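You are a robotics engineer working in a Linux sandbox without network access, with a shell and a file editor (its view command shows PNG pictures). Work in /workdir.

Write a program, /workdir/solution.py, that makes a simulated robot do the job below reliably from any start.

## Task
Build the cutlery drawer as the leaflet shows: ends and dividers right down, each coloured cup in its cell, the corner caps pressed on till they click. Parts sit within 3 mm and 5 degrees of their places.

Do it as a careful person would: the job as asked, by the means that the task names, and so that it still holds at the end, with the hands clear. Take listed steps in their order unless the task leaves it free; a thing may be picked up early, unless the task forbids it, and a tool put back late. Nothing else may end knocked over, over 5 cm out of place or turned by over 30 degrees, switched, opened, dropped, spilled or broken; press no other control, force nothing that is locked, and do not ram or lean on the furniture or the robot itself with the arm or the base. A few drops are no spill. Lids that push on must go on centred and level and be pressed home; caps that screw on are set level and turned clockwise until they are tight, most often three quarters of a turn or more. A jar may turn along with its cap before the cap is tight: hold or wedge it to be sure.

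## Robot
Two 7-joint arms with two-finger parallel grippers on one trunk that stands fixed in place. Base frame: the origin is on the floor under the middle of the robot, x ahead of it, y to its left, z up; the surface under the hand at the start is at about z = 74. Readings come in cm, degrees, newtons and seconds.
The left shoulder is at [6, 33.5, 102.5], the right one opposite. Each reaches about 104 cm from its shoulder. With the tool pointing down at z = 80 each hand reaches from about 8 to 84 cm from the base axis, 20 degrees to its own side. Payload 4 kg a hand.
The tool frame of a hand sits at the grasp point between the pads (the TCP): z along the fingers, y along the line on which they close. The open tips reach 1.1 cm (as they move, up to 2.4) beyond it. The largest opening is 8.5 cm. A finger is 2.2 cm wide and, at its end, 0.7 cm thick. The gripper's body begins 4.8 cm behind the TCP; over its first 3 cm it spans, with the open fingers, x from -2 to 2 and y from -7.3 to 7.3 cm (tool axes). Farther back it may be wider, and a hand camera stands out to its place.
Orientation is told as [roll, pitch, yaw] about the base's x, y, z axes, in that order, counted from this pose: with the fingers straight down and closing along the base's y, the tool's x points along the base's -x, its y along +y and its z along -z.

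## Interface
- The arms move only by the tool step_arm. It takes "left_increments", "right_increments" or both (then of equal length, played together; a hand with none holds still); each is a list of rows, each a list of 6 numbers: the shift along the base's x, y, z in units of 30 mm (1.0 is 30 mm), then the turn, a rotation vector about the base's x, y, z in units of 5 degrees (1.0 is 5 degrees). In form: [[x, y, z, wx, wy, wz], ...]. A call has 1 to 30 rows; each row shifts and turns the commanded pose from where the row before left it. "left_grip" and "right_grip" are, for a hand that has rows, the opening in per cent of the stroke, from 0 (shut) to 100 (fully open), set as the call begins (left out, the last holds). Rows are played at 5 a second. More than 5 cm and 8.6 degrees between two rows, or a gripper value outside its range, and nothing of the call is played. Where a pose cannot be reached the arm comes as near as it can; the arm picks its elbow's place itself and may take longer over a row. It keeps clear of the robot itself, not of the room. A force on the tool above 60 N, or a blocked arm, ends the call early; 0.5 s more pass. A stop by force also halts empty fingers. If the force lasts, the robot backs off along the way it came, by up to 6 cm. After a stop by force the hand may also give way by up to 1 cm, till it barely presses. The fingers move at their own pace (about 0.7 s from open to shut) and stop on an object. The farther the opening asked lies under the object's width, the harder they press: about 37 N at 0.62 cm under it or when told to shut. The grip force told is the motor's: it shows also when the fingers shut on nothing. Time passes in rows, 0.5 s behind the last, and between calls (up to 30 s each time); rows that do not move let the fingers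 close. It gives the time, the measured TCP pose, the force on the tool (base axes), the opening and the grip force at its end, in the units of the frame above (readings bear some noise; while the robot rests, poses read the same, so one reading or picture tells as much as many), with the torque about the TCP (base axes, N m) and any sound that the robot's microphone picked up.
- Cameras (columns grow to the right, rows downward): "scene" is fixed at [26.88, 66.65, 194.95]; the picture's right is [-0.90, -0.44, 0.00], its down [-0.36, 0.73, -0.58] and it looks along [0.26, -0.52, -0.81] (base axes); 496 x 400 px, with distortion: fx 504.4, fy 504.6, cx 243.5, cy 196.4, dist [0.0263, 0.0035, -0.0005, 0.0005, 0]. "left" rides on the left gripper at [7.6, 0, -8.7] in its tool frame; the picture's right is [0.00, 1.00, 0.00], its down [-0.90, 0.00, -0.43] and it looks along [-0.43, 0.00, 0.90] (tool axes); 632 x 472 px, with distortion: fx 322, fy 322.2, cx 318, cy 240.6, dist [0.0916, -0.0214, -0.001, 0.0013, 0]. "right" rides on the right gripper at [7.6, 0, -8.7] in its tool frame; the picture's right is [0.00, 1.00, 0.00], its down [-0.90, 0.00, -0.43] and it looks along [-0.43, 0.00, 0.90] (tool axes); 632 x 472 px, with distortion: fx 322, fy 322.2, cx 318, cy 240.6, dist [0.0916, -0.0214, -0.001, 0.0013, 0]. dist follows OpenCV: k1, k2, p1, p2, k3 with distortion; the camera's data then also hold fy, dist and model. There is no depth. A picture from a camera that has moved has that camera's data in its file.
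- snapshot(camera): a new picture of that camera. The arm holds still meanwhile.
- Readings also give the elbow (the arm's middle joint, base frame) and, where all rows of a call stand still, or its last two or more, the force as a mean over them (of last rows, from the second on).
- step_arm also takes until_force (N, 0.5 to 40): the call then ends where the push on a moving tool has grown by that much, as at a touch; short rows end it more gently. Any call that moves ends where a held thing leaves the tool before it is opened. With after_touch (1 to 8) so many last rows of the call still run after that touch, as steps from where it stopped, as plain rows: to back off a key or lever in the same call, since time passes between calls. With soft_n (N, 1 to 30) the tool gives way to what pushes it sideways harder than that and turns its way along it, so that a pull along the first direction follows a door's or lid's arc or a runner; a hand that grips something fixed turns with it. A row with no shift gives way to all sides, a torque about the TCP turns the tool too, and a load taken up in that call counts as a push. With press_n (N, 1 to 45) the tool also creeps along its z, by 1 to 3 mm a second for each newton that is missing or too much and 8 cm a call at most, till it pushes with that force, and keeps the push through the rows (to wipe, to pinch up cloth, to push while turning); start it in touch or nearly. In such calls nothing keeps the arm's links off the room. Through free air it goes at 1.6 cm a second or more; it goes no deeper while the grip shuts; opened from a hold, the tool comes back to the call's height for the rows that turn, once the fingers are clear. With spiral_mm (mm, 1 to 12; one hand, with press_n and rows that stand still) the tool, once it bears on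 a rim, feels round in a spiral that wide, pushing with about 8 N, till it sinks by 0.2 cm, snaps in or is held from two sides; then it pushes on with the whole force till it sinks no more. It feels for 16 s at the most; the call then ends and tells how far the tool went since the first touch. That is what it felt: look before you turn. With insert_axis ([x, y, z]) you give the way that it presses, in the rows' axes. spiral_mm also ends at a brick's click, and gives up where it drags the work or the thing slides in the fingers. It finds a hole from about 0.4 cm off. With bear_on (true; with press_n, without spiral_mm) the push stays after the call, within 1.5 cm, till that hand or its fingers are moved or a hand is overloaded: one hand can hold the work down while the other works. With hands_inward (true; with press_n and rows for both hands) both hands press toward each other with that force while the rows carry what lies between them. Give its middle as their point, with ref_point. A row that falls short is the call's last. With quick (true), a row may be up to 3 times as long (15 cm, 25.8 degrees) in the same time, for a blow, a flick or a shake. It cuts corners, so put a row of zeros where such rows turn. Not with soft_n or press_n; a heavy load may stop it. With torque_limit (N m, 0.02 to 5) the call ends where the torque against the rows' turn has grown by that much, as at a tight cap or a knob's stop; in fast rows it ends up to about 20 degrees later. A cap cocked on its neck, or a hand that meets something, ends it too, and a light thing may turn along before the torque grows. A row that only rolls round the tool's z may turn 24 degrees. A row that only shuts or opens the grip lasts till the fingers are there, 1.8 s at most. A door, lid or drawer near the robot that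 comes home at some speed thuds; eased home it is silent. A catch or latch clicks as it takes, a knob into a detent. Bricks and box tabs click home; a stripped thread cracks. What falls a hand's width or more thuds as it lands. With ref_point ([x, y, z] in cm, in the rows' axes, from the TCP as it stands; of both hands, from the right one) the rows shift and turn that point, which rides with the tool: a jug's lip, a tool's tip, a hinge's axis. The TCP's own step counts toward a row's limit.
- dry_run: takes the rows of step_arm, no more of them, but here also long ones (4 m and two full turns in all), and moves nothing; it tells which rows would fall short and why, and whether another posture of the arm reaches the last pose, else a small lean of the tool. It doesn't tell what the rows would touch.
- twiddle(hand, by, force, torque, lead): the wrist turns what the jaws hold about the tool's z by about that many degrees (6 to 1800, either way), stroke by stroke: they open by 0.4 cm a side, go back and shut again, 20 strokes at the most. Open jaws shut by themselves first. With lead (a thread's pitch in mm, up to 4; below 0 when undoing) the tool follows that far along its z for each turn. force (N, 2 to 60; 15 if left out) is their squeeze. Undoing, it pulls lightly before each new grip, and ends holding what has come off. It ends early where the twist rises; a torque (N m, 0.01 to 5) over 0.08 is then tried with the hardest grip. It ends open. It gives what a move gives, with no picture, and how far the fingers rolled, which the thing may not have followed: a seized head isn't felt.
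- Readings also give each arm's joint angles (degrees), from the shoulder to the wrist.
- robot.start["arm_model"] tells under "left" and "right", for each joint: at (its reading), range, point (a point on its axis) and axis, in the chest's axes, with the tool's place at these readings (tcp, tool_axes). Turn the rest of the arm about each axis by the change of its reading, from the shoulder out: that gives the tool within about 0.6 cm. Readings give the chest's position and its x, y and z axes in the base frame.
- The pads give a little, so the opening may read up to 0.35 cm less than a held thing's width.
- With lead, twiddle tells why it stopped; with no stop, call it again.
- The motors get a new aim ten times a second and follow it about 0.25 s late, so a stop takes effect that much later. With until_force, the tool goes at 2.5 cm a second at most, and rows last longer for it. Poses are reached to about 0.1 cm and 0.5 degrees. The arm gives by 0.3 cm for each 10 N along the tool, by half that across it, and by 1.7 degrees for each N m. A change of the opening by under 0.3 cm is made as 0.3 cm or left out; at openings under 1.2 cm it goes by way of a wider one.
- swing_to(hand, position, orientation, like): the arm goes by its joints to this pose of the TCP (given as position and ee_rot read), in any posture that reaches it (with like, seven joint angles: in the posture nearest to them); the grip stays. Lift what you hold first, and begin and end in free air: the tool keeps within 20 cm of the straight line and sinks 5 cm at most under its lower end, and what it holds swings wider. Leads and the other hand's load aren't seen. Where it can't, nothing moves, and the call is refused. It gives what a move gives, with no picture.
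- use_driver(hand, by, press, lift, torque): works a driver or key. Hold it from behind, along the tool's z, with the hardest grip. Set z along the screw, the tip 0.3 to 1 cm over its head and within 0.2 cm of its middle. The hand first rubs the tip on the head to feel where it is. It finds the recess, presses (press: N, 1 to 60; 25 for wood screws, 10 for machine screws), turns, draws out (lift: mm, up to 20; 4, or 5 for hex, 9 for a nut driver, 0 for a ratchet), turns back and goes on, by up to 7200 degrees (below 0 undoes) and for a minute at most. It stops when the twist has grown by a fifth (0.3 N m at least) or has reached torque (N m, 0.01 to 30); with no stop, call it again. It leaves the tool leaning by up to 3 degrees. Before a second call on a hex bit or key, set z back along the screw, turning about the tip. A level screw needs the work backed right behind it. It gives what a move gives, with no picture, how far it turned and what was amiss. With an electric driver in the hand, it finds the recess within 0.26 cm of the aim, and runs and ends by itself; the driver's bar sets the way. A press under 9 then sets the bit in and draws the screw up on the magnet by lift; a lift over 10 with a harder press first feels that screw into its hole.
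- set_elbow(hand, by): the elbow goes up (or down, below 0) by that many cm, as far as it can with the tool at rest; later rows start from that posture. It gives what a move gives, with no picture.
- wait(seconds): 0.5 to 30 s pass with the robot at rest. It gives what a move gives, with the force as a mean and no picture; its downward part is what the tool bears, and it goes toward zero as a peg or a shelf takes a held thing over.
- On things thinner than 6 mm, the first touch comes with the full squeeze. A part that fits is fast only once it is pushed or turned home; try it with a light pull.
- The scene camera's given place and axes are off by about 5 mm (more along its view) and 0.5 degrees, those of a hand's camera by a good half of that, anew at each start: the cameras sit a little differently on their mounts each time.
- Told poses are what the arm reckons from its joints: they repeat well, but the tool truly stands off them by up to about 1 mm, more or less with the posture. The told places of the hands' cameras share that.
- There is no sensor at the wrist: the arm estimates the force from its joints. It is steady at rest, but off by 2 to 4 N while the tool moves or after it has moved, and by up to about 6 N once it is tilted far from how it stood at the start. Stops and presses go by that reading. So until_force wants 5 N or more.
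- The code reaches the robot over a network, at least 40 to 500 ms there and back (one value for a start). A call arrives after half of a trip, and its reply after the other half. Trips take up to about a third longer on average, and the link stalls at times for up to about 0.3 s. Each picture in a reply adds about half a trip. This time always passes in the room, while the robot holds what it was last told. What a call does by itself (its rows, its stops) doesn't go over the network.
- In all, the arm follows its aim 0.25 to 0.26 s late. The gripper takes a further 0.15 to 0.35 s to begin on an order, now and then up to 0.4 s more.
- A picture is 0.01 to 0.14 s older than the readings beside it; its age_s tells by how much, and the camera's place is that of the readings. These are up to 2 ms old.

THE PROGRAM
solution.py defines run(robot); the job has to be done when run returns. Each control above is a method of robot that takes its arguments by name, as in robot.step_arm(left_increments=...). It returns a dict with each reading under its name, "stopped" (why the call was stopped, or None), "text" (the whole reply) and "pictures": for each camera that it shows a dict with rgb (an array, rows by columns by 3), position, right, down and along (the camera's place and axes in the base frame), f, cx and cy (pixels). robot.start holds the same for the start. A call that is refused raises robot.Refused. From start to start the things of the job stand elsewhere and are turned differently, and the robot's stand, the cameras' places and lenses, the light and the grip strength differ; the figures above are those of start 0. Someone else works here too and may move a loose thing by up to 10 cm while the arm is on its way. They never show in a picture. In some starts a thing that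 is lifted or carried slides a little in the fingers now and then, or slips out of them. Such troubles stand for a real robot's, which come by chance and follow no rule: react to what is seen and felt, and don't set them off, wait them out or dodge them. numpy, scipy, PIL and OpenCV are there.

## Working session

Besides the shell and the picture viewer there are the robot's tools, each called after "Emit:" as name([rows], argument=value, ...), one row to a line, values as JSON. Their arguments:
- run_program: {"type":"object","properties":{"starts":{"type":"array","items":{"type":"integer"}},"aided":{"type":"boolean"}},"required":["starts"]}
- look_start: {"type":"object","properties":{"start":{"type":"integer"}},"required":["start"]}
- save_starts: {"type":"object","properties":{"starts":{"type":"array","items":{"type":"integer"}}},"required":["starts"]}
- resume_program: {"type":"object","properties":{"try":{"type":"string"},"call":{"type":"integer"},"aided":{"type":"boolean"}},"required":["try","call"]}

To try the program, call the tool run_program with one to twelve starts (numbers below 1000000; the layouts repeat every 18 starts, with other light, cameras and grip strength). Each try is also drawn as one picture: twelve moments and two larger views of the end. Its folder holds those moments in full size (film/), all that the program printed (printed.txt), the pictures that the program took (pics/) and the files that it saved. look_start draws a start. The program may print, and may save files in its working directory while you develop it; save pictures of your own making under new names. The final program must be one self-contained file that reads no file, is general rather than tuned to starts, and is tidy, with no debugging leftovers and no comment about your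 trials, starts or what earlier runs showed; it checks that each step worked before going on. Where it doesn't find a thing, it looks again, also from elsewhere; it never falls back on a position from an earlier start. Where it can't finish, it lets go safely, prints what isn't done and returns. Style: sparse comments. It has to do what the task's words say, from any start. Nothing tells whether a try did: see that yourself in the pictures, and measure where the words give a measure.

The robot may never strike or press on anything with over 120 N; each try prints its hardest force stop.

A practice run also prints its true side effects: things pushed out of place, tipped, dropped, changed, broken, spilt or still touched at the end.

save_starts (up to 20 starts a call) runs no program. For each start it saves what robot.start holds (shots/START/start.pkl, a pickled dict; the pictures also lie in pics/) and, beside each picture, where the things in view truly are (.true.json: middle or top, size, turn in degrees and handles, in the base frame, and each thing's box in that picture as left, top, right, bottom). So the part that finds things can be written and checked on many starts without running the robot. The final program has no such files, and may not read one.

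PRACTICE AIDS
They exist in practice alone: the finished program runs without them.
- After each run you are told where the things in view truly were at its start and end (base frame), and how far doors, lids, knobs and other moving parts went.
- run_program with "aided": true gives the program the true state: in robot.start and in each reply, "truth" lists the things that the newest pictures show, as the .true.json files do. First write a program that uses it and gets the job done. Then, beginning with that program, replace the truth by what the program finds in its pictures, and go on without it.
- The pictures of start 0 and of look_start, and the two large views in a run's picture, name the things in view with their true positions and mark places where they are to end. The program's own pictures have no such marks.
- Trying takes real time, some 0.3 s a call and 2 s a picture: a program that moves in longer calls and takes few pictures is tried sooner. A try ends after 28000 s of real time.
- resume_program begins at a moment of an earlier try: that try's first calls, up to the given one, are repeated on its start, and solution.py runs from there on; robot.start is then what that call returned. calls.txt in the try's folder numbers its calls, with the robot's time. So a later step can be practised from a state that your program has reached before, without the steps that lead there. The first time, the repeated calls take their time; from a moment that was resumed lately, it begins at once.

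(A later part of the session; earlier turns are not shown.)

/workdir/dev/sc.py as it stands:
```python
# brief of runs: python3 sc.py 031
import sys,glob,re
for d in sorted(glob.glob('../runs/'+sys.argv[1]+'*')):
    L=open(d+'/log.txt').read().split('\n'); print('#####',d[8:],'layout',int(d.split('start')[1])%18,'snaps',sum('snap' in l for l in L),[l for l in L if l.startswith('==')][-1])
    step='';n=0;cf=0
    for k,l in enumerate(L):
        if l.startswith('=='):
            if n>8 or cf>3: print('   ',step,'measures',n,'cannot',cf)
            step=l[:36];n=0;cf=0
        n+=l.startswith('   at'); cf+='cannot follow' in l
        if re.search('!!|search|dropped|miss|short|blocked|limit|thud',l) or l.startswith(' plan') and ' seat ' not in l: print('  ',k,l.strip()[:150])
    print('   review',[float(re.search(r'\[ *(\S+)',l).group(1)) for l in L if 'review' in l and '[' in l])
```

```bash
cd /workdir/dev; python3 sc.py 031; ls ../runs | tail -12; grep -n "" ../runs/031_start59/log.txt | sed -n 28,110p | cut -c1-170
```

```text
##### 031_start54 layout 0 snaps 4 == 13 a corner cap clock 939.4 cpu 158
   16 found short stand [ 65.51 -48.42  74.  ] 154.98 0.73
   19 plan the back 6.05 right table 1.2 [ 72. -40.  74.]
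   191 plan the yellow cup 4.73 left table 5.6 [56. 24. 74.]
    == 10 a corner cap clock 739.7 cpu 1 measures 2 cannot 14
   299 !! the corner cap is not where it was
   301 search 165 5 corner cap 0.84 [ 56.76 -27.15  74.63] 1.05 0.0
   review [84.45, 101.28, 48.89, 75.46, 149.43, 135.71, 2.34, 20.84, 30.44, 23.24, 26.98, 28.64, 22.39]
##### 031_start55 layout 1 snaps 4 == 12 a corner cap clock 1098.8 cpu 174
   16 found short stand [ 65.8  -35.28  74.  ] 152.78 0.63
   19 plan the back 4.84 right table 1.2 [ 52. -24.  74.]
    == 4 a long divider clock 401.7 cpu  measures 18 cannot 0
   review []
##### 031_start56 layout 2 snaps 4 == 13 a corner cap clock 1192.4 cpu 172
   16 found short stand [ 62.46 -47.45  74.  ] 7.93 0.69
    == 7 the yellow cup clock 683.0 cpu  measures 4 cannot 42
   260 !! the red cup is not where it was
   262 search 144 5 red cup 0.89 [50.63 41.1  77.05] 118.14 1.31
   review [86.09, 216.07, 56.97, 67.2, 136.0, 144.8, 53.58, 46.2, 23.56, 14.24, 17.03, 18.03, 20.84]
##### 031_start57 layout 3 snaps 4 == 13 a corner cap clock 966.0 cpu 159
   16 found short stand [ 62.97 -46.03  74.  ] 33.0 0.7
   276 !! the corner cap is not where it was
   278 search 163 6 corner cap 0.83 [41.57 23.56 74.6 ] -7.99 0.0
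    == 12 a corner cap clock 841.9 cpu 1 measures 2 cannot 14
   review [48.78, 250.81, 23.15, 74.55, 148.55, 133.07, 26.56, 14.5, 12.56, 23.4, 20.76, 22.76, 19.94]
##### 031_start58 layout 4 snaps 4 == 14 a corner cap clock 1070.9 cpu 192
   16 found short stand [ 58.24 -52.77  74.  ] 14.13 0.62
   45 !! the front is not where it was
   47 search 31 6 front 0.9 [67.77 17.06 78.45] -96.98 0.07
    == 7 the teal cup clock 568.3 cpu 12 measures 4 cannot 8
   268 short ["right hand out of reach, approached as far as the arm can: row 4 (row 4: the arm would meet the robot's body; short by 1.5 cm and 0.0 degrees)
   270 short ["right hand out of reach, approached as far as the arm can: row 4 (row 4: the arm would meet the robot's body; short by 0.5 cm and 0.0 degrees)
   272 !! the fingers do not get round the corner cap
   274 search 161 5 corner cap 0.87 [33.42  3.99 74.61] -6.57 0.0
   review [39.73, 235.81, 19.93, 74.15, 121.32, 131.18, 26.64, 19.12, 10.0, 29.88, 19.45, 16.25, 21.54]
##### 031_start59 layout 5 snaps 4 == 13 a corner cap clock 1309.4 cpu 183
   16 found short stand [ 60.44 -37.92  74.  ] 11.33 0.58
   131 !! the front does not go in
    == 1 the front clock 237.2 cpu 46 measures 26 cannot 0
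    == 10 a corner cap clock 995.4 cpu 1 measures 2 cannot 10
   review [29.76, 200.31, 24.41, 72.39, 118.29, 142.91, 27.36, 20.0, 12.36, 23.31, 19.6, 25.05, 20.33]
026_start47
027_start47
028_start47
029_start47
030_start44
030_start47
031_start54
031_start55
031_start56
031_start57
031_start58
031_start59
28:   seen 25 shell [51.9  -4.39 74.04] 86.98 0.88
29:   in hand 0.9 [ 0.   -0.01 -0.   -0.06 -0.02  0.  ] [ 0.02 -0.03  0.04 -0.06  0.03 -0.  ]
30:   at 7.52 7.47 0.06 [-0.01 -0.05 -7.49  0.17 -0.15 -0.08]
31:   seen 27 shell [51.9  -4.42 74.05] 87.01 0.88
32:   in hand 0.92 [ 0.    0.01  0.    0.04  0.   -0.06] [ 0.01 -0.03  0.06 -0.04  0.02  0.01]
33:   at 5.84 5.79 0.05 [-0.05  0.01 -5.81  0.06 -0.17  0.02]
34:   seen 29 shell [51.9  -4.39 73.97] 86.97 0.87
35:   in hand 0.88 [ 0.    0.   -0.02 -0.05 -0.03 -0.06] [-0.01 -0.05  0.05  0.   -0.03  0.02]
36:   at 2.55 2.49 0.01 [-0.    0.01 -2.52 -0.    0.2   0.03]
37:   seen 31 shell [51.91 -4.37 73.99] 86.99 0.85
38:   in hand 0.91 [-0.02  0.01 -0.01  0.05  0.11  0.02] [-0.03 -0.06  0.05 -0.01 -0.    0.02]
39:   at -0.01 -0.05 0.05 [-0.04 -0.01  0.03 -0.18 -0.08  0.14]
40:   seen 33 shell [51.91 -4.32 74.  ] 86.94 0.85
41:   inspect back 0.94 -0.0 0.02 [ 0.    0.02 -0.    0.15 -0.01  0.01]
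42:== 1 the front clock 237.2 cpu 46
43: plan the front 1.14 left seat 1.6 [ 50.91 -22.91  74.85]
44:   seen 34 front [62.78 23.   73.92] -89.0 0.94
45:   seen 35 front [62.72 23.03 73.91] -89.0 0.89
46:   round [ 0.11 -0.02  0.01 -0.13  0.04  0.1 ]
47:   gripped 1.61 1.6
48:   seen 37 shell [51.91 -4.34 73.98] 86.84 0.86
49:   in hand 0.66 [-0.12 -0.1  -0.04 -0.64 -0.05  0.02] [ 0.08 -0.14 -0.04 -0.02 -0.07  0.04]
50:   at 9.13 9.05 0.29 [ 0.29  0.03 -9.09  1.03  0.19  0.04]
51:   seen 39 shell [51.94 -4.36 73.96] 86.91 0.9
52:   in hand 0.76 [-0.01  0.01 -0.01  0.06 -0.01 -0.  ] [ 0.06 -0.18 -0.03  0.01 -0.09 -0.01]
53:   at 7.45 7.45 0.02 [-0.    0.02 -7.45 -0.14 -0.02  0.01]
54:   seen 41 shell [51.77 -4.33 73.98] 86.96 0.88
55:   in hand 0.7 [ 0.07 -0.04  0.01 -0.23  0.02 -0.04] [ 0.07 -0.09 -0.02 -0.09 -0.05  0.04]
56:   at 5.86 5.86 0.12 [-0.07  0.09 -5.86 -0.06 -0.01  0.02]
57:   seen 43 shell [51.82 -4.27 73.98] 86.9 0.93
58:   in hand 0.64 [ 0.03 -0.07 -0.02 -0.51 -0.09 -0.14] [ 0.04 -0.04 -0.06  0.   -0.1   0.  ]
59:   at 2.46 2.44 0.17 [-0.12  0.1  -2.45  0.58  0.01  0.05]
60:   seen 45 shell [51.72 -4.83 73.98] 86.86 0.88
61:   in hand 0.66 [-0.07  0.04 -0.04  0.19 -0.09 -0.1 ] [ 0.07 -0.11  0.03 -0.18 -0.05  0.01]
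62:   at -0.03 -0.05 0.85 [-0.07 -0.82  0.04  0.2  -0.09  0.19]
63:   seen 47 shell [51.81 -4.23 73.96] 86.66 0.92
64:   in hand 0.69 [ 0.01 -0.06 -0.   -0.41  0.08 -0.07] [ 0.05 -0.17 -0.04 -0.03 -0.05 -0.04]
65:   at 7.37 7.36 0.95 [-0.08  0.94 -7.36  0.66 -0.01 -0.02]
66:   seen 49 shell [51.8  -4.24 73.96] 86.67 0.89
67:   in hand 0.78 [-0.01 -0.01  0.01 -0.05 -0.04 -0.  ] [ 0.05 -0.17 -0.03  0.   -0.05  0.04]
68:   at 7.57 7.54 0.04 [ 0.03  0.01 -7.56 -0.21 -0.06  0.08]
69:   seen 51 shell [51.86 -4.22 74.05] 86.73 0.8
70:   in hand 0.63 [ 0.09 -0.    0.03  0.02 -0.07  0.01] [ 0.09 -0.16 -0.01  0.   -0.15 -0.02]
71:   at 5.75 5.71 0.02 [ 0.01 -0.01 -5.73  0.1   0.12  0.06]
72:   seen 53 shell [51.74 -4.18 73.98] 86.78 0.92
73:   in hand 0.7 [-0.11  0.06 -0.03  0.35  0.1   0.02] [ 0.04 -0.1  -0.   -0.06 -0.09  0.02]
74:   at 2.58 2.56 0.06 [ 0.01 -0.05 -2.57 -0.26 -0.02  0.1 ]
75:    left 332.8 stopped in row 5 (left hand): force  [-0.6 -1.7 -3.7] 1.61
76:   seen 55 shell [51.71 -4.21 73.96] 86.75 0.9
77:   in hand 0.68 [ 0.   -0.03  0.   -0.19  0.16 -0.01] [ 0.02 -0.15 -0.03 -0.07 -0.11 -0.  ]
78:   at 1.48 1.45 0.09 [ 0.   -0.08 -1.46 -0.03 -0.08  0.06]
79:   seen 57 shell [51.75 -4.22 73.99] 86.83 0.93
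80:   in hand 0.67 [-0.02  0.01  0.    0.04  0.01 -0.15] [ 0.06 -0.15  0.01 -0.07 -0.1   0.02]
81:   at 2.44 2.43 0.06 [ 0.03 -0.03 -2.44 -0.16 -0.02  0.11]
82:    left 340.3 stopped in row 3 (left hand): force  [-0.3 -1.1 -6.7] 1.61
83:   seen 59 shell [51.7  -4.29 74.  ] 86.87 0.93
84:   in hand 0.67 [ 0.01 -0.02  0.   -0.13  0.08  0.  ] [ 0.06 -0.14 -0.   -0.06 -0.1   0.  ]
85:   at 2.43 2.36 0.03 [ 0.01 -0.02 -2.39  0.13 -0.22  0.02]
86:   seen 61 shell [51.69 -4.28 73.98] 86.89 0.92
87:   in hand 0.68 [ 0.01  0.01  0.    0.08 -0.07 -0.01] [ 0.03 -0.16  0.01 -0.05 -0.08  0.01]
88:   at 3.32 3.29 0.05 [ 0.04 -0.03 -3.3   0.   -0.09  0.06]
89:    left 348.7 stopped in row 6 (left hand): force  [-0.1 -1.2 -3.3] 1.61
90:   seen 63 shell [51.68 -4.29 73.99] 86.89 0.9
91:   in hand 0.69 [ 0.03 -0.    0.    0.01  0.24 -0.09] [ 0.07 -0.09 -0.03 -0.04 -0.08  0.  ]
92:   at 2.97 2.95 0.03 [ 0.01  0.01 -2.96 -0.25 -0.05  0.07]
93:   seen 65 shell [51.76 -4.3  74.01] 87.01 0.86
94:   in hand 0.59 [ 0.04 -0.    0.   -0.02 -0.16 -0.02] [ 0.09 -0.15 -0.   -0.04 -0.1  -0.03]
95:   at 4.02 3.93 0.03 [ 0.02 -0.01 -3.98 -0.02  0.27 -0.07]
96:   seen 67 shell [51.65 -4.34 73.98] 86.99 0.94
97:   in hand 0.67 [-0.07  0.01 -0.01  0.05  0.02 -0.02] [ 0.05 -0.14  0.   -0.08 -0.07  0.03]
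98:   at 2.44 2.35 0.02 [ 0.   -0.02 -2.4   0.24 -0.28  0.03]
99:   seen 69 shell [51.58 -4.9  73.97] 87.16 0.85
100:   in hand 0.67 [ 0.01 -0.   -0.   -0.03  0.08  0.01] [ 0.06 -0.1   0.01 -0.12 -0.12  0.02]
101:   at -0.03 -0.03 0.5 [ 0.01 -0.49  0.03  0.17 -0.01  0.11]
102:    left 367.4 stopped in row 4 (left hand): force  [-0.2 -2.6 -0.8] 1.61
103:   seen 71 shell [51.54 -5.14 73.95] 87.43 0.83
104:   in hand 0.69 [-0.   -0.03  0.   -0.18 -0.01  0.01] [ 0.04 -0.14 -0.01 -0.04 -0.1   0.01]
105:   at -0.08 -0.09 0.83 [-0.01 -0.83  0.09  0.14  0.03  0.  ]
106:   seen 73 shell [51.63 -4.58 73.96] 87.61 0.9
107:   in hand 0.71 [ 0.03  0.   -0.03  0.04 -0.35  0.12] [ 0.06 -0.16 -0.02 -0.01 -0.07  0.02]
108:   at 7.52 7.4 1.01 [ 0.05  0.94 -7.46  0.29  0.33  0.4 ]
109:   seen 75 shell [51.64 -4.62 73.94] 87.62 0.91
110:   in hand 0.77 [ 0.    0.01  0.    0.08 -0.01  0.03] [ 0.05 -0.17 -0.04  0.   -0.08  0.01]
```

```bash
cd /workdir/dev; cat rep.py m3.py r2.py v1.py; df -h /workdir | tail -1; du -sh ../runs
```

```text
exec(open('off.py').read())
def load(run):
    global ST,MK,FILES
    d=glob.glob('../runs/'+run)[0]
    ST,MK=pickle.load(open(d+'/state.pkl','rb'))
    FILES=[f for f in sorted(glob.glob(d+'/pics/*.png'),key=lambda f:int(os.path.basename(f).split('_')[0])) if not os.path.basename(f).startswith('000')]
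    return len(ST),len(FILES)
def thaw(fr):
    W=[]
    for s in fr:
        t=Thing(s['name'],s['kind'],s['T'],paint=s['paint']); t.lost=s['lost']; t.seat=s['seat']; W.append(t)
    for t,s in zip(W,fr):
        if s['rider']: W[0].riders.append(t)
    return W
def view(i):
    s=ST[i]; c=Camera(); c.error=s['error']; c.table_tone=s['tone']
    v=View(loadpic(FILES[i]),c,s['width']); v.blockers=[(hand_shape(round(s['mate'][1],1)),s['mate'][0],0.3)]
    return v
def crop(v,things,scene,at,size=150,scale=3):
    im=overlay(v,things,scene,scale)[::-1,::-1]; u=(v.project(np.array([at]))[0][0]*scale).astype(int); h=int(size*scale/2)
    im=cv2.copyMakeBorder(im,h,h,h,h,cv2.BORDER_CONSTANT); u=np.clip(u,0,(632*scale-1,472*scale-1)).astype(int)
    return np.ascontiguousarray(im[u[1]:u[1]+2*h,u[0]:u[0]+2*h][::-1,::-1])
exec(open('rep.py').read())
run=sys.argv[1]; load(run); ims=[]
for i in eval(sys.argv[2]):
    W=thaw(ST[i]['things']); vs=[view(i),view(i+1)]
    t=W[ST[i]['load']]; tool=vs[0].tool; t.T=tool@inv(ST[i]['hold']); T0=t.T
    vs[1].sway,vs[0].sway=(0.1,0.1),(0.005,0.005)
    with W[0].loosened((1,1,0.1,0.12,0.12,4)): print('shell',track(vs,W[0],W,steady=False),vs[1].error)
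    print('prior',[np.round(evidence([v],t,W),2) for v in vs])
    ims.append(np.ascontiguousarray(overlay(vs[1],[t],W,3)[700:1150,500:1800]))
    with t.loosened((0.3, 0.08, 0.3, 0.6, 2.2, 0.6), tool[:3,:3]):
        for dz in np.arange(-0.6,0.61,0.2):
            t.T=raised(T0,dz); fit(vs,[t],W,(4,3,2),steady=True)
            print(round(dz,1),gap(T0,t.T),[np.round(evidence([v],t,W),2) for v in vs])
sheet(ims,1)
exec(open('rep.py').read())
ims=[]
for run,i in eval(sys.argv[1]):
    load(run)
    W=thaw(ST[i+2]['things']); vs=[view(i),view(i+1)]
    t=W[ST[i]['load']]; t.T=vs[0].tool@inv(ST[i+2]['hold'])
    with W[0].loosened((0.001,)*6),t.loosened((0.001,)*6): vs[1].sway=(0.1,0.1); fit(vs[1:],[W[0]],W)
    for v in vs: ims.append(np.ascontiguousarray(overlay(v,[t,W[0]]+W[0].riders,W,1.5)))
sheet(ims,2)
exec(open('rep.py').read())
class R: start=None
def rebuild(i):
    s=ST[i]; b=Builder.__new__(Builder); b.things=thaw(s['things']); b.shell=b.things[0]; b.arms=[]
    for h in HANDS:
        a=Arm.__new__(Arm); a.hand=h; a.things=b.things; a.load=None; a.last_view=view(i); b.arms.append(a)
        a.T,a.width=(a.last_view.tool,s['width']) if h==s['hand'] else s['mate']; a.elbow=posture(h,a.T)[3]
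    b.arms[0].mate,b.arms[1].mate=b.arms[::-1]
    a=b.arms[HANDS.index(s['hand'])]
    if s['load'] is not None: a.load=b.things[s['load']]; a.hold=s['hold']
    return b,a
if __name__=='__main__':
  DEBUG=True
  for run in sys.argv[1:]:
    load(run); last=None
    for i,s in enumerate(ST):
        if s['load'] is not None and s['load']!=last:
            last=s['load']; b,a=rebuild(i); t=a.load; t0=time.time()
            depth=t.T[2,3]-TABLE-(7.5 if t.kind=='cap' else 0.8)-0.6
            b.watch(a.mate,t,depth); used=time.time()-t0
            def info(T):
                d=[]
                for sunk in (0,depth):
                    with a.supposed_at(raised(a.T,-sunk)),a.slack(): d.append(doubt(sum(insight(v,t,b.scene()) for v in (a.imagine(a.T),a.mate.imagine(T))),t))
                e=(T@MOUNT); return 'az %4.0f el %2.0f d %2.0f strain %.1f doubt %.3f %.3f'%(wrap(np.degrees(np.arctan2(e[1,2],e[0,2]))-yaw_of(b.shell.T)),np.degrees(np.arcsin(-e[2,2])),norm(e[:3,3]-t.T[:3,3]),strain(a.mate.hand,T),*d)
            print(i,t.name,a.hand,'%.1fs'%used,len(b.ranked),'| was',info(a.mate.T),'| now',info(b.ranked[0][1]) if b.ranked else None)
/dev/vda        252G  3.9G   78G   5% /
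2.5G	../runs
```

```bash
cd /workdir/dev; awk '/^== 4/,/^== 5/' ../runs/031_start55/log.txt | grep -v "seen" | cut -c1-130; for d in ../runs/03*; do echo $d; grep -B1 -A3 "stopped" $d/log.txt | grep -E "stopped|   at " | cut -c1-110 | head -30; done | grep -v "^--" | head -120
```

```text
== 4 a long divider clock 401.7 cpu 70
 plan a long divider 0.5 right seat 0.6 [68.67 -1.67 74.78]
   round [-0.08 -0.05 -0.02 -0.5  -0.04 -0.18]
   gripped 0.61 0.6
   in hand 0.92 [ 0.06 -0.13 -0.01 -0.51 -0.58  0.01] [ 0.   -0.07  0.04 -0.06 -0.03  0.06]
   at 9.14 8.71 0.21 [ 0.02  0.18 -8.92  0.59  0.7   0.27]
   in hand 0.94 [ 0.01  0.01  0.01 -0.02 -0.07 -0.  ] [-0.01 -0.06  0.06 -0.04 -0.04  0.05]
   at 7.51 7.49 0.07 [-0.05 -0.03 -7.5   0.02  0.13 -0.06]
   in hand 0.85 [-0.   -0.   -0.01  0.03  0.03 -0.03] [ 0.   -0.04  0.07 -0.05 -0.04  0.05]
   at 5.82 5.79 0.05 [ 0.01 -0.05 -5.8  -0.05  0.1  -0.01]
   in hand 0.93 [ 0.01 -0.01 -0.01  0.07 -0.06  0.04] [-0.01 -0.08  0.04 -0.06 -0.03  0.09]
   at 3.1 3.03 0.05 [ 0.02  0.04 -3.07  0.12 -0.27  0.01]
   in hand 0.39 [ 0.02  0.02 -0.25 -0.84 -0.48  0.02] [-0.04 -0.01  0.09 -0.04 -0.03  0.07]
   at 1.59 1.04 0.07 [-0.04  0.05 -1.32  0.78  0.73  0.  ]
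   in hand 0.94 [-0.02 -0.    0.26  0.78  0.43 -0.05] [-0.02 -0.07  0.07 -0.06 -0.03  0.07]
   at 2.99 2.56 0.04 [ 0.01 -0.03 -2.78 -0.63 -0.42  0.06]
   in hand 0.48 [ 0.03 -0.03 -0.2  -0.87 -0.53  0.01] [-0.05 -0.01  0.1  -0.03 -0.02  0.05]
   at 1.64 1.14 0.07 [-0.05  0.04 -1.39  0.75  0.35  0.03]
   in hand 0.95 [-0.02 -0.01  0.19  0.88  0.48  0.02] [-0.02 -0.07  0.05 -0.04 -0.04  0.06]
   at 3.08 2.45 0.03 [ 0.02 -0.02 -2.76 -0.94 -0.31 -0.01]
   in hand 0.91 [-0.01  0.   -0.01  0.04  0.13 -0.01] [-0.   -0.07  0.05 -0.04 -0.03  0.06]
   at 4.04 3.94 0.05 [ 0.03 -0.03 -3.99 -0.13 -0.19 -0.  ]
   in hand 0.92 [ 0.01 -0.01  0.02 -0.04 -0.01  0.03] [ 0.02 -0.08  0.02 -0.04 -0.04  0.07]
   at 3.13 3.04 0.05 [ 0.04 -0.03 -3.08 -0.11 -0.22 -0.01]
   in hand 0.48 [ 0.   -0.03 -0.25 -0.92 -0.21  0.1 ] [-0.05 -0.01  0.09 -0.04 -0.04  0.06]
   at 1.71 0.88 0.15 [-0.05  0.14 -1.3   1.28  0.24 -0.1 ]
   in hand 0.94 [-0.    0.04  0.26  0.71  0.21 -0.11] [-0.02 -0.05  0.06 -0.04 -0.04  0.06]
   at 3.21 2.66 0.05 [ 0.02 -0.05 -2.94 -0.84 -0.17 -0.01]
   in hand 0.94 [ 0.01 -0.01 -0.03  0.01 -0.05 -0.01] [-0.   -0.07  0.04 -0.04 -0.04  0.06]
   at 4.12 4.12 0.05 [ 0.03 -0.04 -4.12 -0.01  0.15 -0.04]
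   in hand 0.94 [-0.    0.    0.02 -0.04  0.02  0.01] [-0.02 -0.07  0.05 -0.05 -0.04  0.06]
   at 3.07 3.05 0.05 [-0.02  0.03 -3.06 -0.04  0.07 -0.05]
   in hand 0.55 [ 0.   -0.01 -0.23 -0.98 -0.27  0.04] [-0.07 -0.    0.11 -0.04 -0.04  0.07]
   at 1.63 0.98 0.1 [-0.06  0.05 -1.3   0.97  0.35 -0.07]
   in hand 0.94 [-0.   -0.01  0.23  0.88  0.26 -0.09] [-0.02 -0.07  0.06 -0.05 -0.04  0.06]
   at 3.06 2.62 0.05 [ 0.02 -0.04 -2.84 -0.67 -0.21 -0.02]
   in hand 0.55 [ 0.02 -0.02 -0.23 -0.91 -0.36  0.08] [-0.05 -0.01  0.11 -0.04 -0.04  0.07]
   at 1.54 1.05 0.08 [-0.04  0.06 -1.29  0.73  0.33 -0.07]
   in hand 0.92 [ 0.    0.    0.26  0.51  0.04 -0.11] [-0.03 -0.    0.1  -0.01 -0.04  0.02]
   at 0.09 0.02 0.04 [-0.    0.03 -0.05 -0.11  0.04  0.05]
   inspect long divider 0.95 0.01 0.12 [ 0.1   0.01 -0.01  0.04 -1.16 -0.06]
== 5 a long divider clock 528.6 cpu 99
../runs/030_start44
    right 106.2 stopped in row 4 (right hand): the held thing left the tool; the commanded pose is now the mea
   at 2.58 2.47 0.03 [ 0.03 -0.   -2.53 -0.26  0.33 -0.08]
    right 406.1 stopped in row 12 (right hand): force  [ 0.2 -0.2  1.5] 0.59
   at 0.02 -0.02 0.04 [-0.01  0.03  0.   -0.08  0.12  0.06]
    right 439.4 stopped in row 5 (right hand): the held thing left the tool; the commanded pose is now the mea
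   at 6.03 5.72 0.09 [ 0.01 -0.09 -5.88  0.49  0.03 -0.02]
    right 729.8 stopped in row 9 (right hand): force  [ 0.  -0.9  0.3] 0.59
   at 6.08 2.34 0.25 [ 0.02  0.15 -4.21  5.84 -0.06  0.01]
   at 1.4 1.4 0.07 [ 0.    0.07 -1.4   0.04 -0.03 -0.07]
    right 1083.2 stopped in row 14 (right hand): force  [-0.1 -1.3  2.5] 2.07
    right 1101.1 stopped in row 12 (right hand): force  [ 0.  -1.1  1.8] 0.0
   at 1.4 1.4 0.08 [ 0.08 -0.01 -1.4  -0.09  0.25  0.17]
    right 1162.0 stopped in row 10 (right hand): force  [ 1.1 -1.   1.5] 2.07
   at 1.42 1.42 0.05 [-0.04 -0.01 -1.42 -0.12 -0.75 -0.37]
    right 1171.6 stopped in row 12 (right hand): force  [ 0.5 -1.5  1.4] 2.07
    right 1190.2 stopped in row 10 (right hand): force  [ 0.6 -1.6  0.9] 0.0
   at 1.46 1.46 0.07 [ 0.06  0.04 -1.46 -0.58  0.19 -0.13]
    left 1253.2 stopped in row 13 (left hand): force  [-0.1 -0.4  0.7] 2.07
    left 1268.2 stopped in row 12 (left hand): force  [ 1.3 -0.4  0.8] 0.0
   at 1.43 1.43 0.13 [-0.04 -0.13 -1.43  0.73  0.28 -0.25]
    right 1338.0 stopped in row 13 (right hand): force  [ 0.6 -0.1  2.4] 2.04
    left 1359.5 stopped in row 10 (left hand): force  [ 0.2 -1.6  2.1] 0.0
../runs/030_start47
    right 108.9 stopped in row 11 (right hand): force  [-2.5  0.5  1.5] 1.18
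   at 1.46 1.46 0.05 [-0.04 -0.04 -1.46  0.04  0.07  0.16]
    right 709.0 stopped in row 15 (right hand): force  [-2.5 -0.8  1.8] 2.07
   at 1.37 1.37 0.0 [-0.   -0.   -1.37 -0.11  0.4  -0.42]
    right 796.2 stopped in row 12 (right hand): force  [ 0.   0.1 -2.1] 2.07
    right 811.5 stopped in row 11 (right hand): force  [-0.9 -0.8  2.8] 0.0
   at 0.93 0.93 0.05 [ 0.04 -0.04 -0.93 -0.07 -0.08  0.02]
    left 882.7 stopped in row 13 (left hand): force  [-1.7  1.1  0. ] 2.07
    left 901.8 stopped in row 13 (left hand): force  [-1.5  1.3  0. ] 0.0
    left 910.1 stopped in row 13 (left hand): force  [-0.6  2.  -0.5] 0.0
   at 1.34 1.34 0.06 [ 0.05 -0.01 -1.34  0.37  0.43 -0.04]
    right 972.4 stopped in row 15 (right hand): force  [-1.3 -1.4  1.2] 2.04
    left 996.1 stopped in row 12 (left hand): force  [ 1.1 -2.   1.4] 0.0
../runs/031_start54
   at 2.64 2.59 0.04 [ 0.01 -0.03 -2.61 -0.36 -0.16  0.03]
    left 217.6 stopped in row 12 (left hand): force  [ 1.9 -0.1 -1.9] 1.6
   at -0.03 -0.05 0.01 [-0.01 -0.    0.04 -0.21 -0.07 -0.02]
    left 535.0 stopped in row 10 (left hand): force  [ 0.   0.2 -0.7] 5.6
   at 1.39 1.39 0.03 [-0.01  0.03 -1.39 -0.21 -0.22 -0.1 ]
    right 700.9 stopped in row 14 (right hand): force  [ 1.2 -0.2  1.3] 2.08
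    right 717.5 stopped in row 12 (right hand): force  [1.  0.6 2.9] 0.0
    right 725.9 stopped in row 13 (right hand): force  [ 1.  -0.8  1.9] 0.0
   at 1.44 1.44 0.04 [-0.01 -0.04 -1.44 -0.24 -0.12 -0.2 ]
    right 785.1 stopped in row 12 (right hand): force snap [1.1 0.  0.7] 2.08
   at 1.11 1.11 0.03 [-0.03 -0.01 -1.11 -0.04  0.16 -0.06]
    right 887.5 stopped in row 15 (right hand): force  [0.7 0.4 3. ] 2.08
    left 913.1 stopped in row 12 (left hand): force  [0.8 0.5 1. ] 0.0
    left 921.0 stopped in row 12 (left hand): force  [0.7 0.7 1.1] 0.0
   at 1.36 1.36 0.01 [ 0.01 -0.01 -1.36 -0.24  0.22 -0.29]
    right 987.9 stopped in row 14 (right hand): force  [1.7 0.  2.3] 2.08
    left 1010.7 stopped in row 11 (left hand): force  [-0.4  1.7 -1.1] 0.0
../runs/031_start55
   at 7.52 7.5 0.02 [-0.02 -0.01 -7.51  0.11 -0.05 -0.03]
    left 254.7 stopped in row 8 (left hand): force  [-0.9 -0.3  0.7] 1.6
   at 6.63 6.63 0.05 [-0.01  0.05 -6.63  0.21  0.01 -0.03]
   at 2.48 2.44 0.06 [ 0.02 -0.04 -2.46 -0.54  0.05  0.09]
    left 274.1 stopped in row 12 (left hand): force  [-0.2 -0.7  1.5] 1.6
   at -0.05 -0.06 0.16 [ 0.02 -0.15  0.06 -0.36  0.01  0.06]
   at 1.42 1.42 0.03 [-0.01 -0.02 -1.42 -0.3  -0.18 -0.08]
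    right 849.7 stopped in row 14 (right hand): force  [-0.5 -0.2  0.4] 2.08
    right 875.1 stopped in row 12 (right hand): force  [ 2.  -1.   3.4] 0.0
    right 884.3 stopped in row 12 (right hand): force  [-0.6 -0.8  2.6] 0.0
   at 1.35 1.35 0.01 [-0.   -0.01 -1.35  0.12  0.06 -0.19]
    right 952.6 stopped in row 12 (right hand): force  [ 1.5 -0.1  2.1] 2.08
    right 970.6 stopped in row 11 (right hand): force  [ 0.2 -0.9  1.8] 0.0
   at 1.45 1.45 0.04 [ 0.    0.04 -1.45  0.14  0.22  0.07]
    left 1040.5 stopped in row 13 (left hand): force  [-0.5  0.   3. ] 2.08
    left 1069.0 stopped in row 10 (left hand): force  [ 1.4 -0.3  3.6] 0.0
    left 1077.9 stopped in row 11 (left hand): force  [-0.4 -0.4  3.3] 0.0
   at 1.39 1.39 0.02 [-0.01  0.01 -1.39  0.03 -0.18 -0.18]
    right 1149.6 stopped in row 12 (right hand): force  [ 0.9 -0.8 -0.4] 2.08
    left 1179.4 stopped in row 11 (left hand): force  [ 0.3 -0.7  3.7] 0.0
../runs/031_start56
   at 7.55 7.51 0.11 [-0.08 -0.04 -7.53 -0.3   0.18 -0.16]
    left 292.1 stopped in row 7 (left hand): force  [ 0.6  0.6 -5.1] 1.61
   at 6.8 6.33 0.18 [ 0.15 -0.06 -6.57 -0.63 -1.29 -0.38]
   at 2.5 2.47 0.07 [ 0.07 -0.02 -2.48 -0.27  0.18 -0.06]
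    right 450.1 stopped in row 12 (right hand): force  [0.2 1.6 0. ] 0.6
   at 0.08 0.04 0.06 [-0.05 -0.02 -0.06 -0.12  0.14  0.06]
   at 1.39 1.39 0.05 [ 0.    0.05 -1.39  0.1   0.45 -0.04]
    right 970.1 stopped in row 12 (right hand): force snap [ 0.   3.3 -7.2] 2.07
   at 1.43 1.43 0.05 [-0.04  0.03 -1.43  0.1   0.13  0.18]
    right 1026.5 stopped in row 13 (right hand): force  [1.1 1.9 0.5] 2.07
    right 1048.0 stopped in row 12 (right hand): force  [-0.3  2.8 -0.9] 0.0
   at 1.38 1.38 0.03 [-0.03  0.   -1.38  0.22 -0.11 -0.16]
    right 1132.1 stopped in row 16 (right hand): force  [0.5 1.1 0.8] 2.07
    left 1162.3 stopped in row 12 (left hand): force  [0.8 1.2 1.4] 0.0
    left 1172.0 stopped in row 13 (left hand): force  [1.7 0.4 1.6] 0.0
   at 1.39 1.39 0.02 [ 0.02  0.   -1.39  0.06 -0.24 -0.4 ]
    right 1249.2 stopped in row 14 (right hand): force  [-1.5  2.5  1. ] 2.05
    left 1279.5 stopped in row 10 (left hand): force  [-0.1 -0.5  2.7] 0.0
../runs/031_start57
   at 2.46 2.43 0.04 [ 0.04  0.   -2.45 -0.07 -0.11 -0.09]
    right 196.3 stopped in row 13 (right hand): force  [ 0.2  0.2 -3.2] 1.6
   at -0.03 -0.06 0.08 [ 0.01  0.07  0.05  0.09  0.06 -0.01]
   at 1.43 1.43 0.04 [ 0.03 -0.03 -1.43  0.33  0.08  0.26]
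    left 673.7 stopped in row 13 (left hand): force  [-1.3  0.5  2.4] 2.08
    left 697.1 stopped in row 12 (left hand): force  [-0.7 -0.4  1.6] 0.0
   at 1.4 1.4 0.06 [-0.06 -0.02 -1.4   0.06  0.22  0.08]
    left 765.4 stopped in row 15 (left hand): force  [-1.1 -0.2  0.8] 2.08
    left 782.8 stopped in row 13 (left hand): force  [-1.5 -0.1  1.9] 0.0
   at 1.47 1.47 0.06 [ 0.06 -0.   -1.47  0.68  0.04  0.1 ]
    right 934.4 stopped in row 12 (right hand): force  [ 0.  -1.1  0.7] 2.04
    right 952.0 stopped in row 9 (right hand): force  [-0.4 -0.2 -0.3] 0.0
   at 1.39 1.39 0.02 [ 0.   -0.02 -1.39  0.06 -0.02  0.22]
    right 1011.1 stopped in row 14 (right hand): force  [-1.5 -0.3  1.4] 2.08
    right 1025.6 stopped in row 11 (right hand): force  [ 0.2 -0.4  1.8] 0.0
../runs/031_start58
   at 2.52 2.5 0.04 [ 0.03  0.01 -2.51  0.39 -0.16 -0.06]
    right 288.8 stopped in row 12 (right hand): force  [-1.  -0.2 -1.9] 1.61
   at -0.01 -0.03 0.07 [-0.    0.04  0.02  0.32 -0.01 -0.13]
   at 1.64 1.57 0.04 [ 0.02 -0.01 -1.6   0.05 -0.29 -0.05]
    right 562.7 stopped in row 10 (right hand): force  [ 1.  -0.4  1. ] 0.6
   at 0.01 -0.01 0.04 [-0.04 -0.02  0.   -0.03  0.05 -0.  ]
   at 1.42 1.42 0.03 [-0.03  0.   -1.42  0.43  0.3   0.21]
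    right 777.5 stopped in row 14 (right hand): force  [ 1.3 -0.3  0.2] 2.08
```

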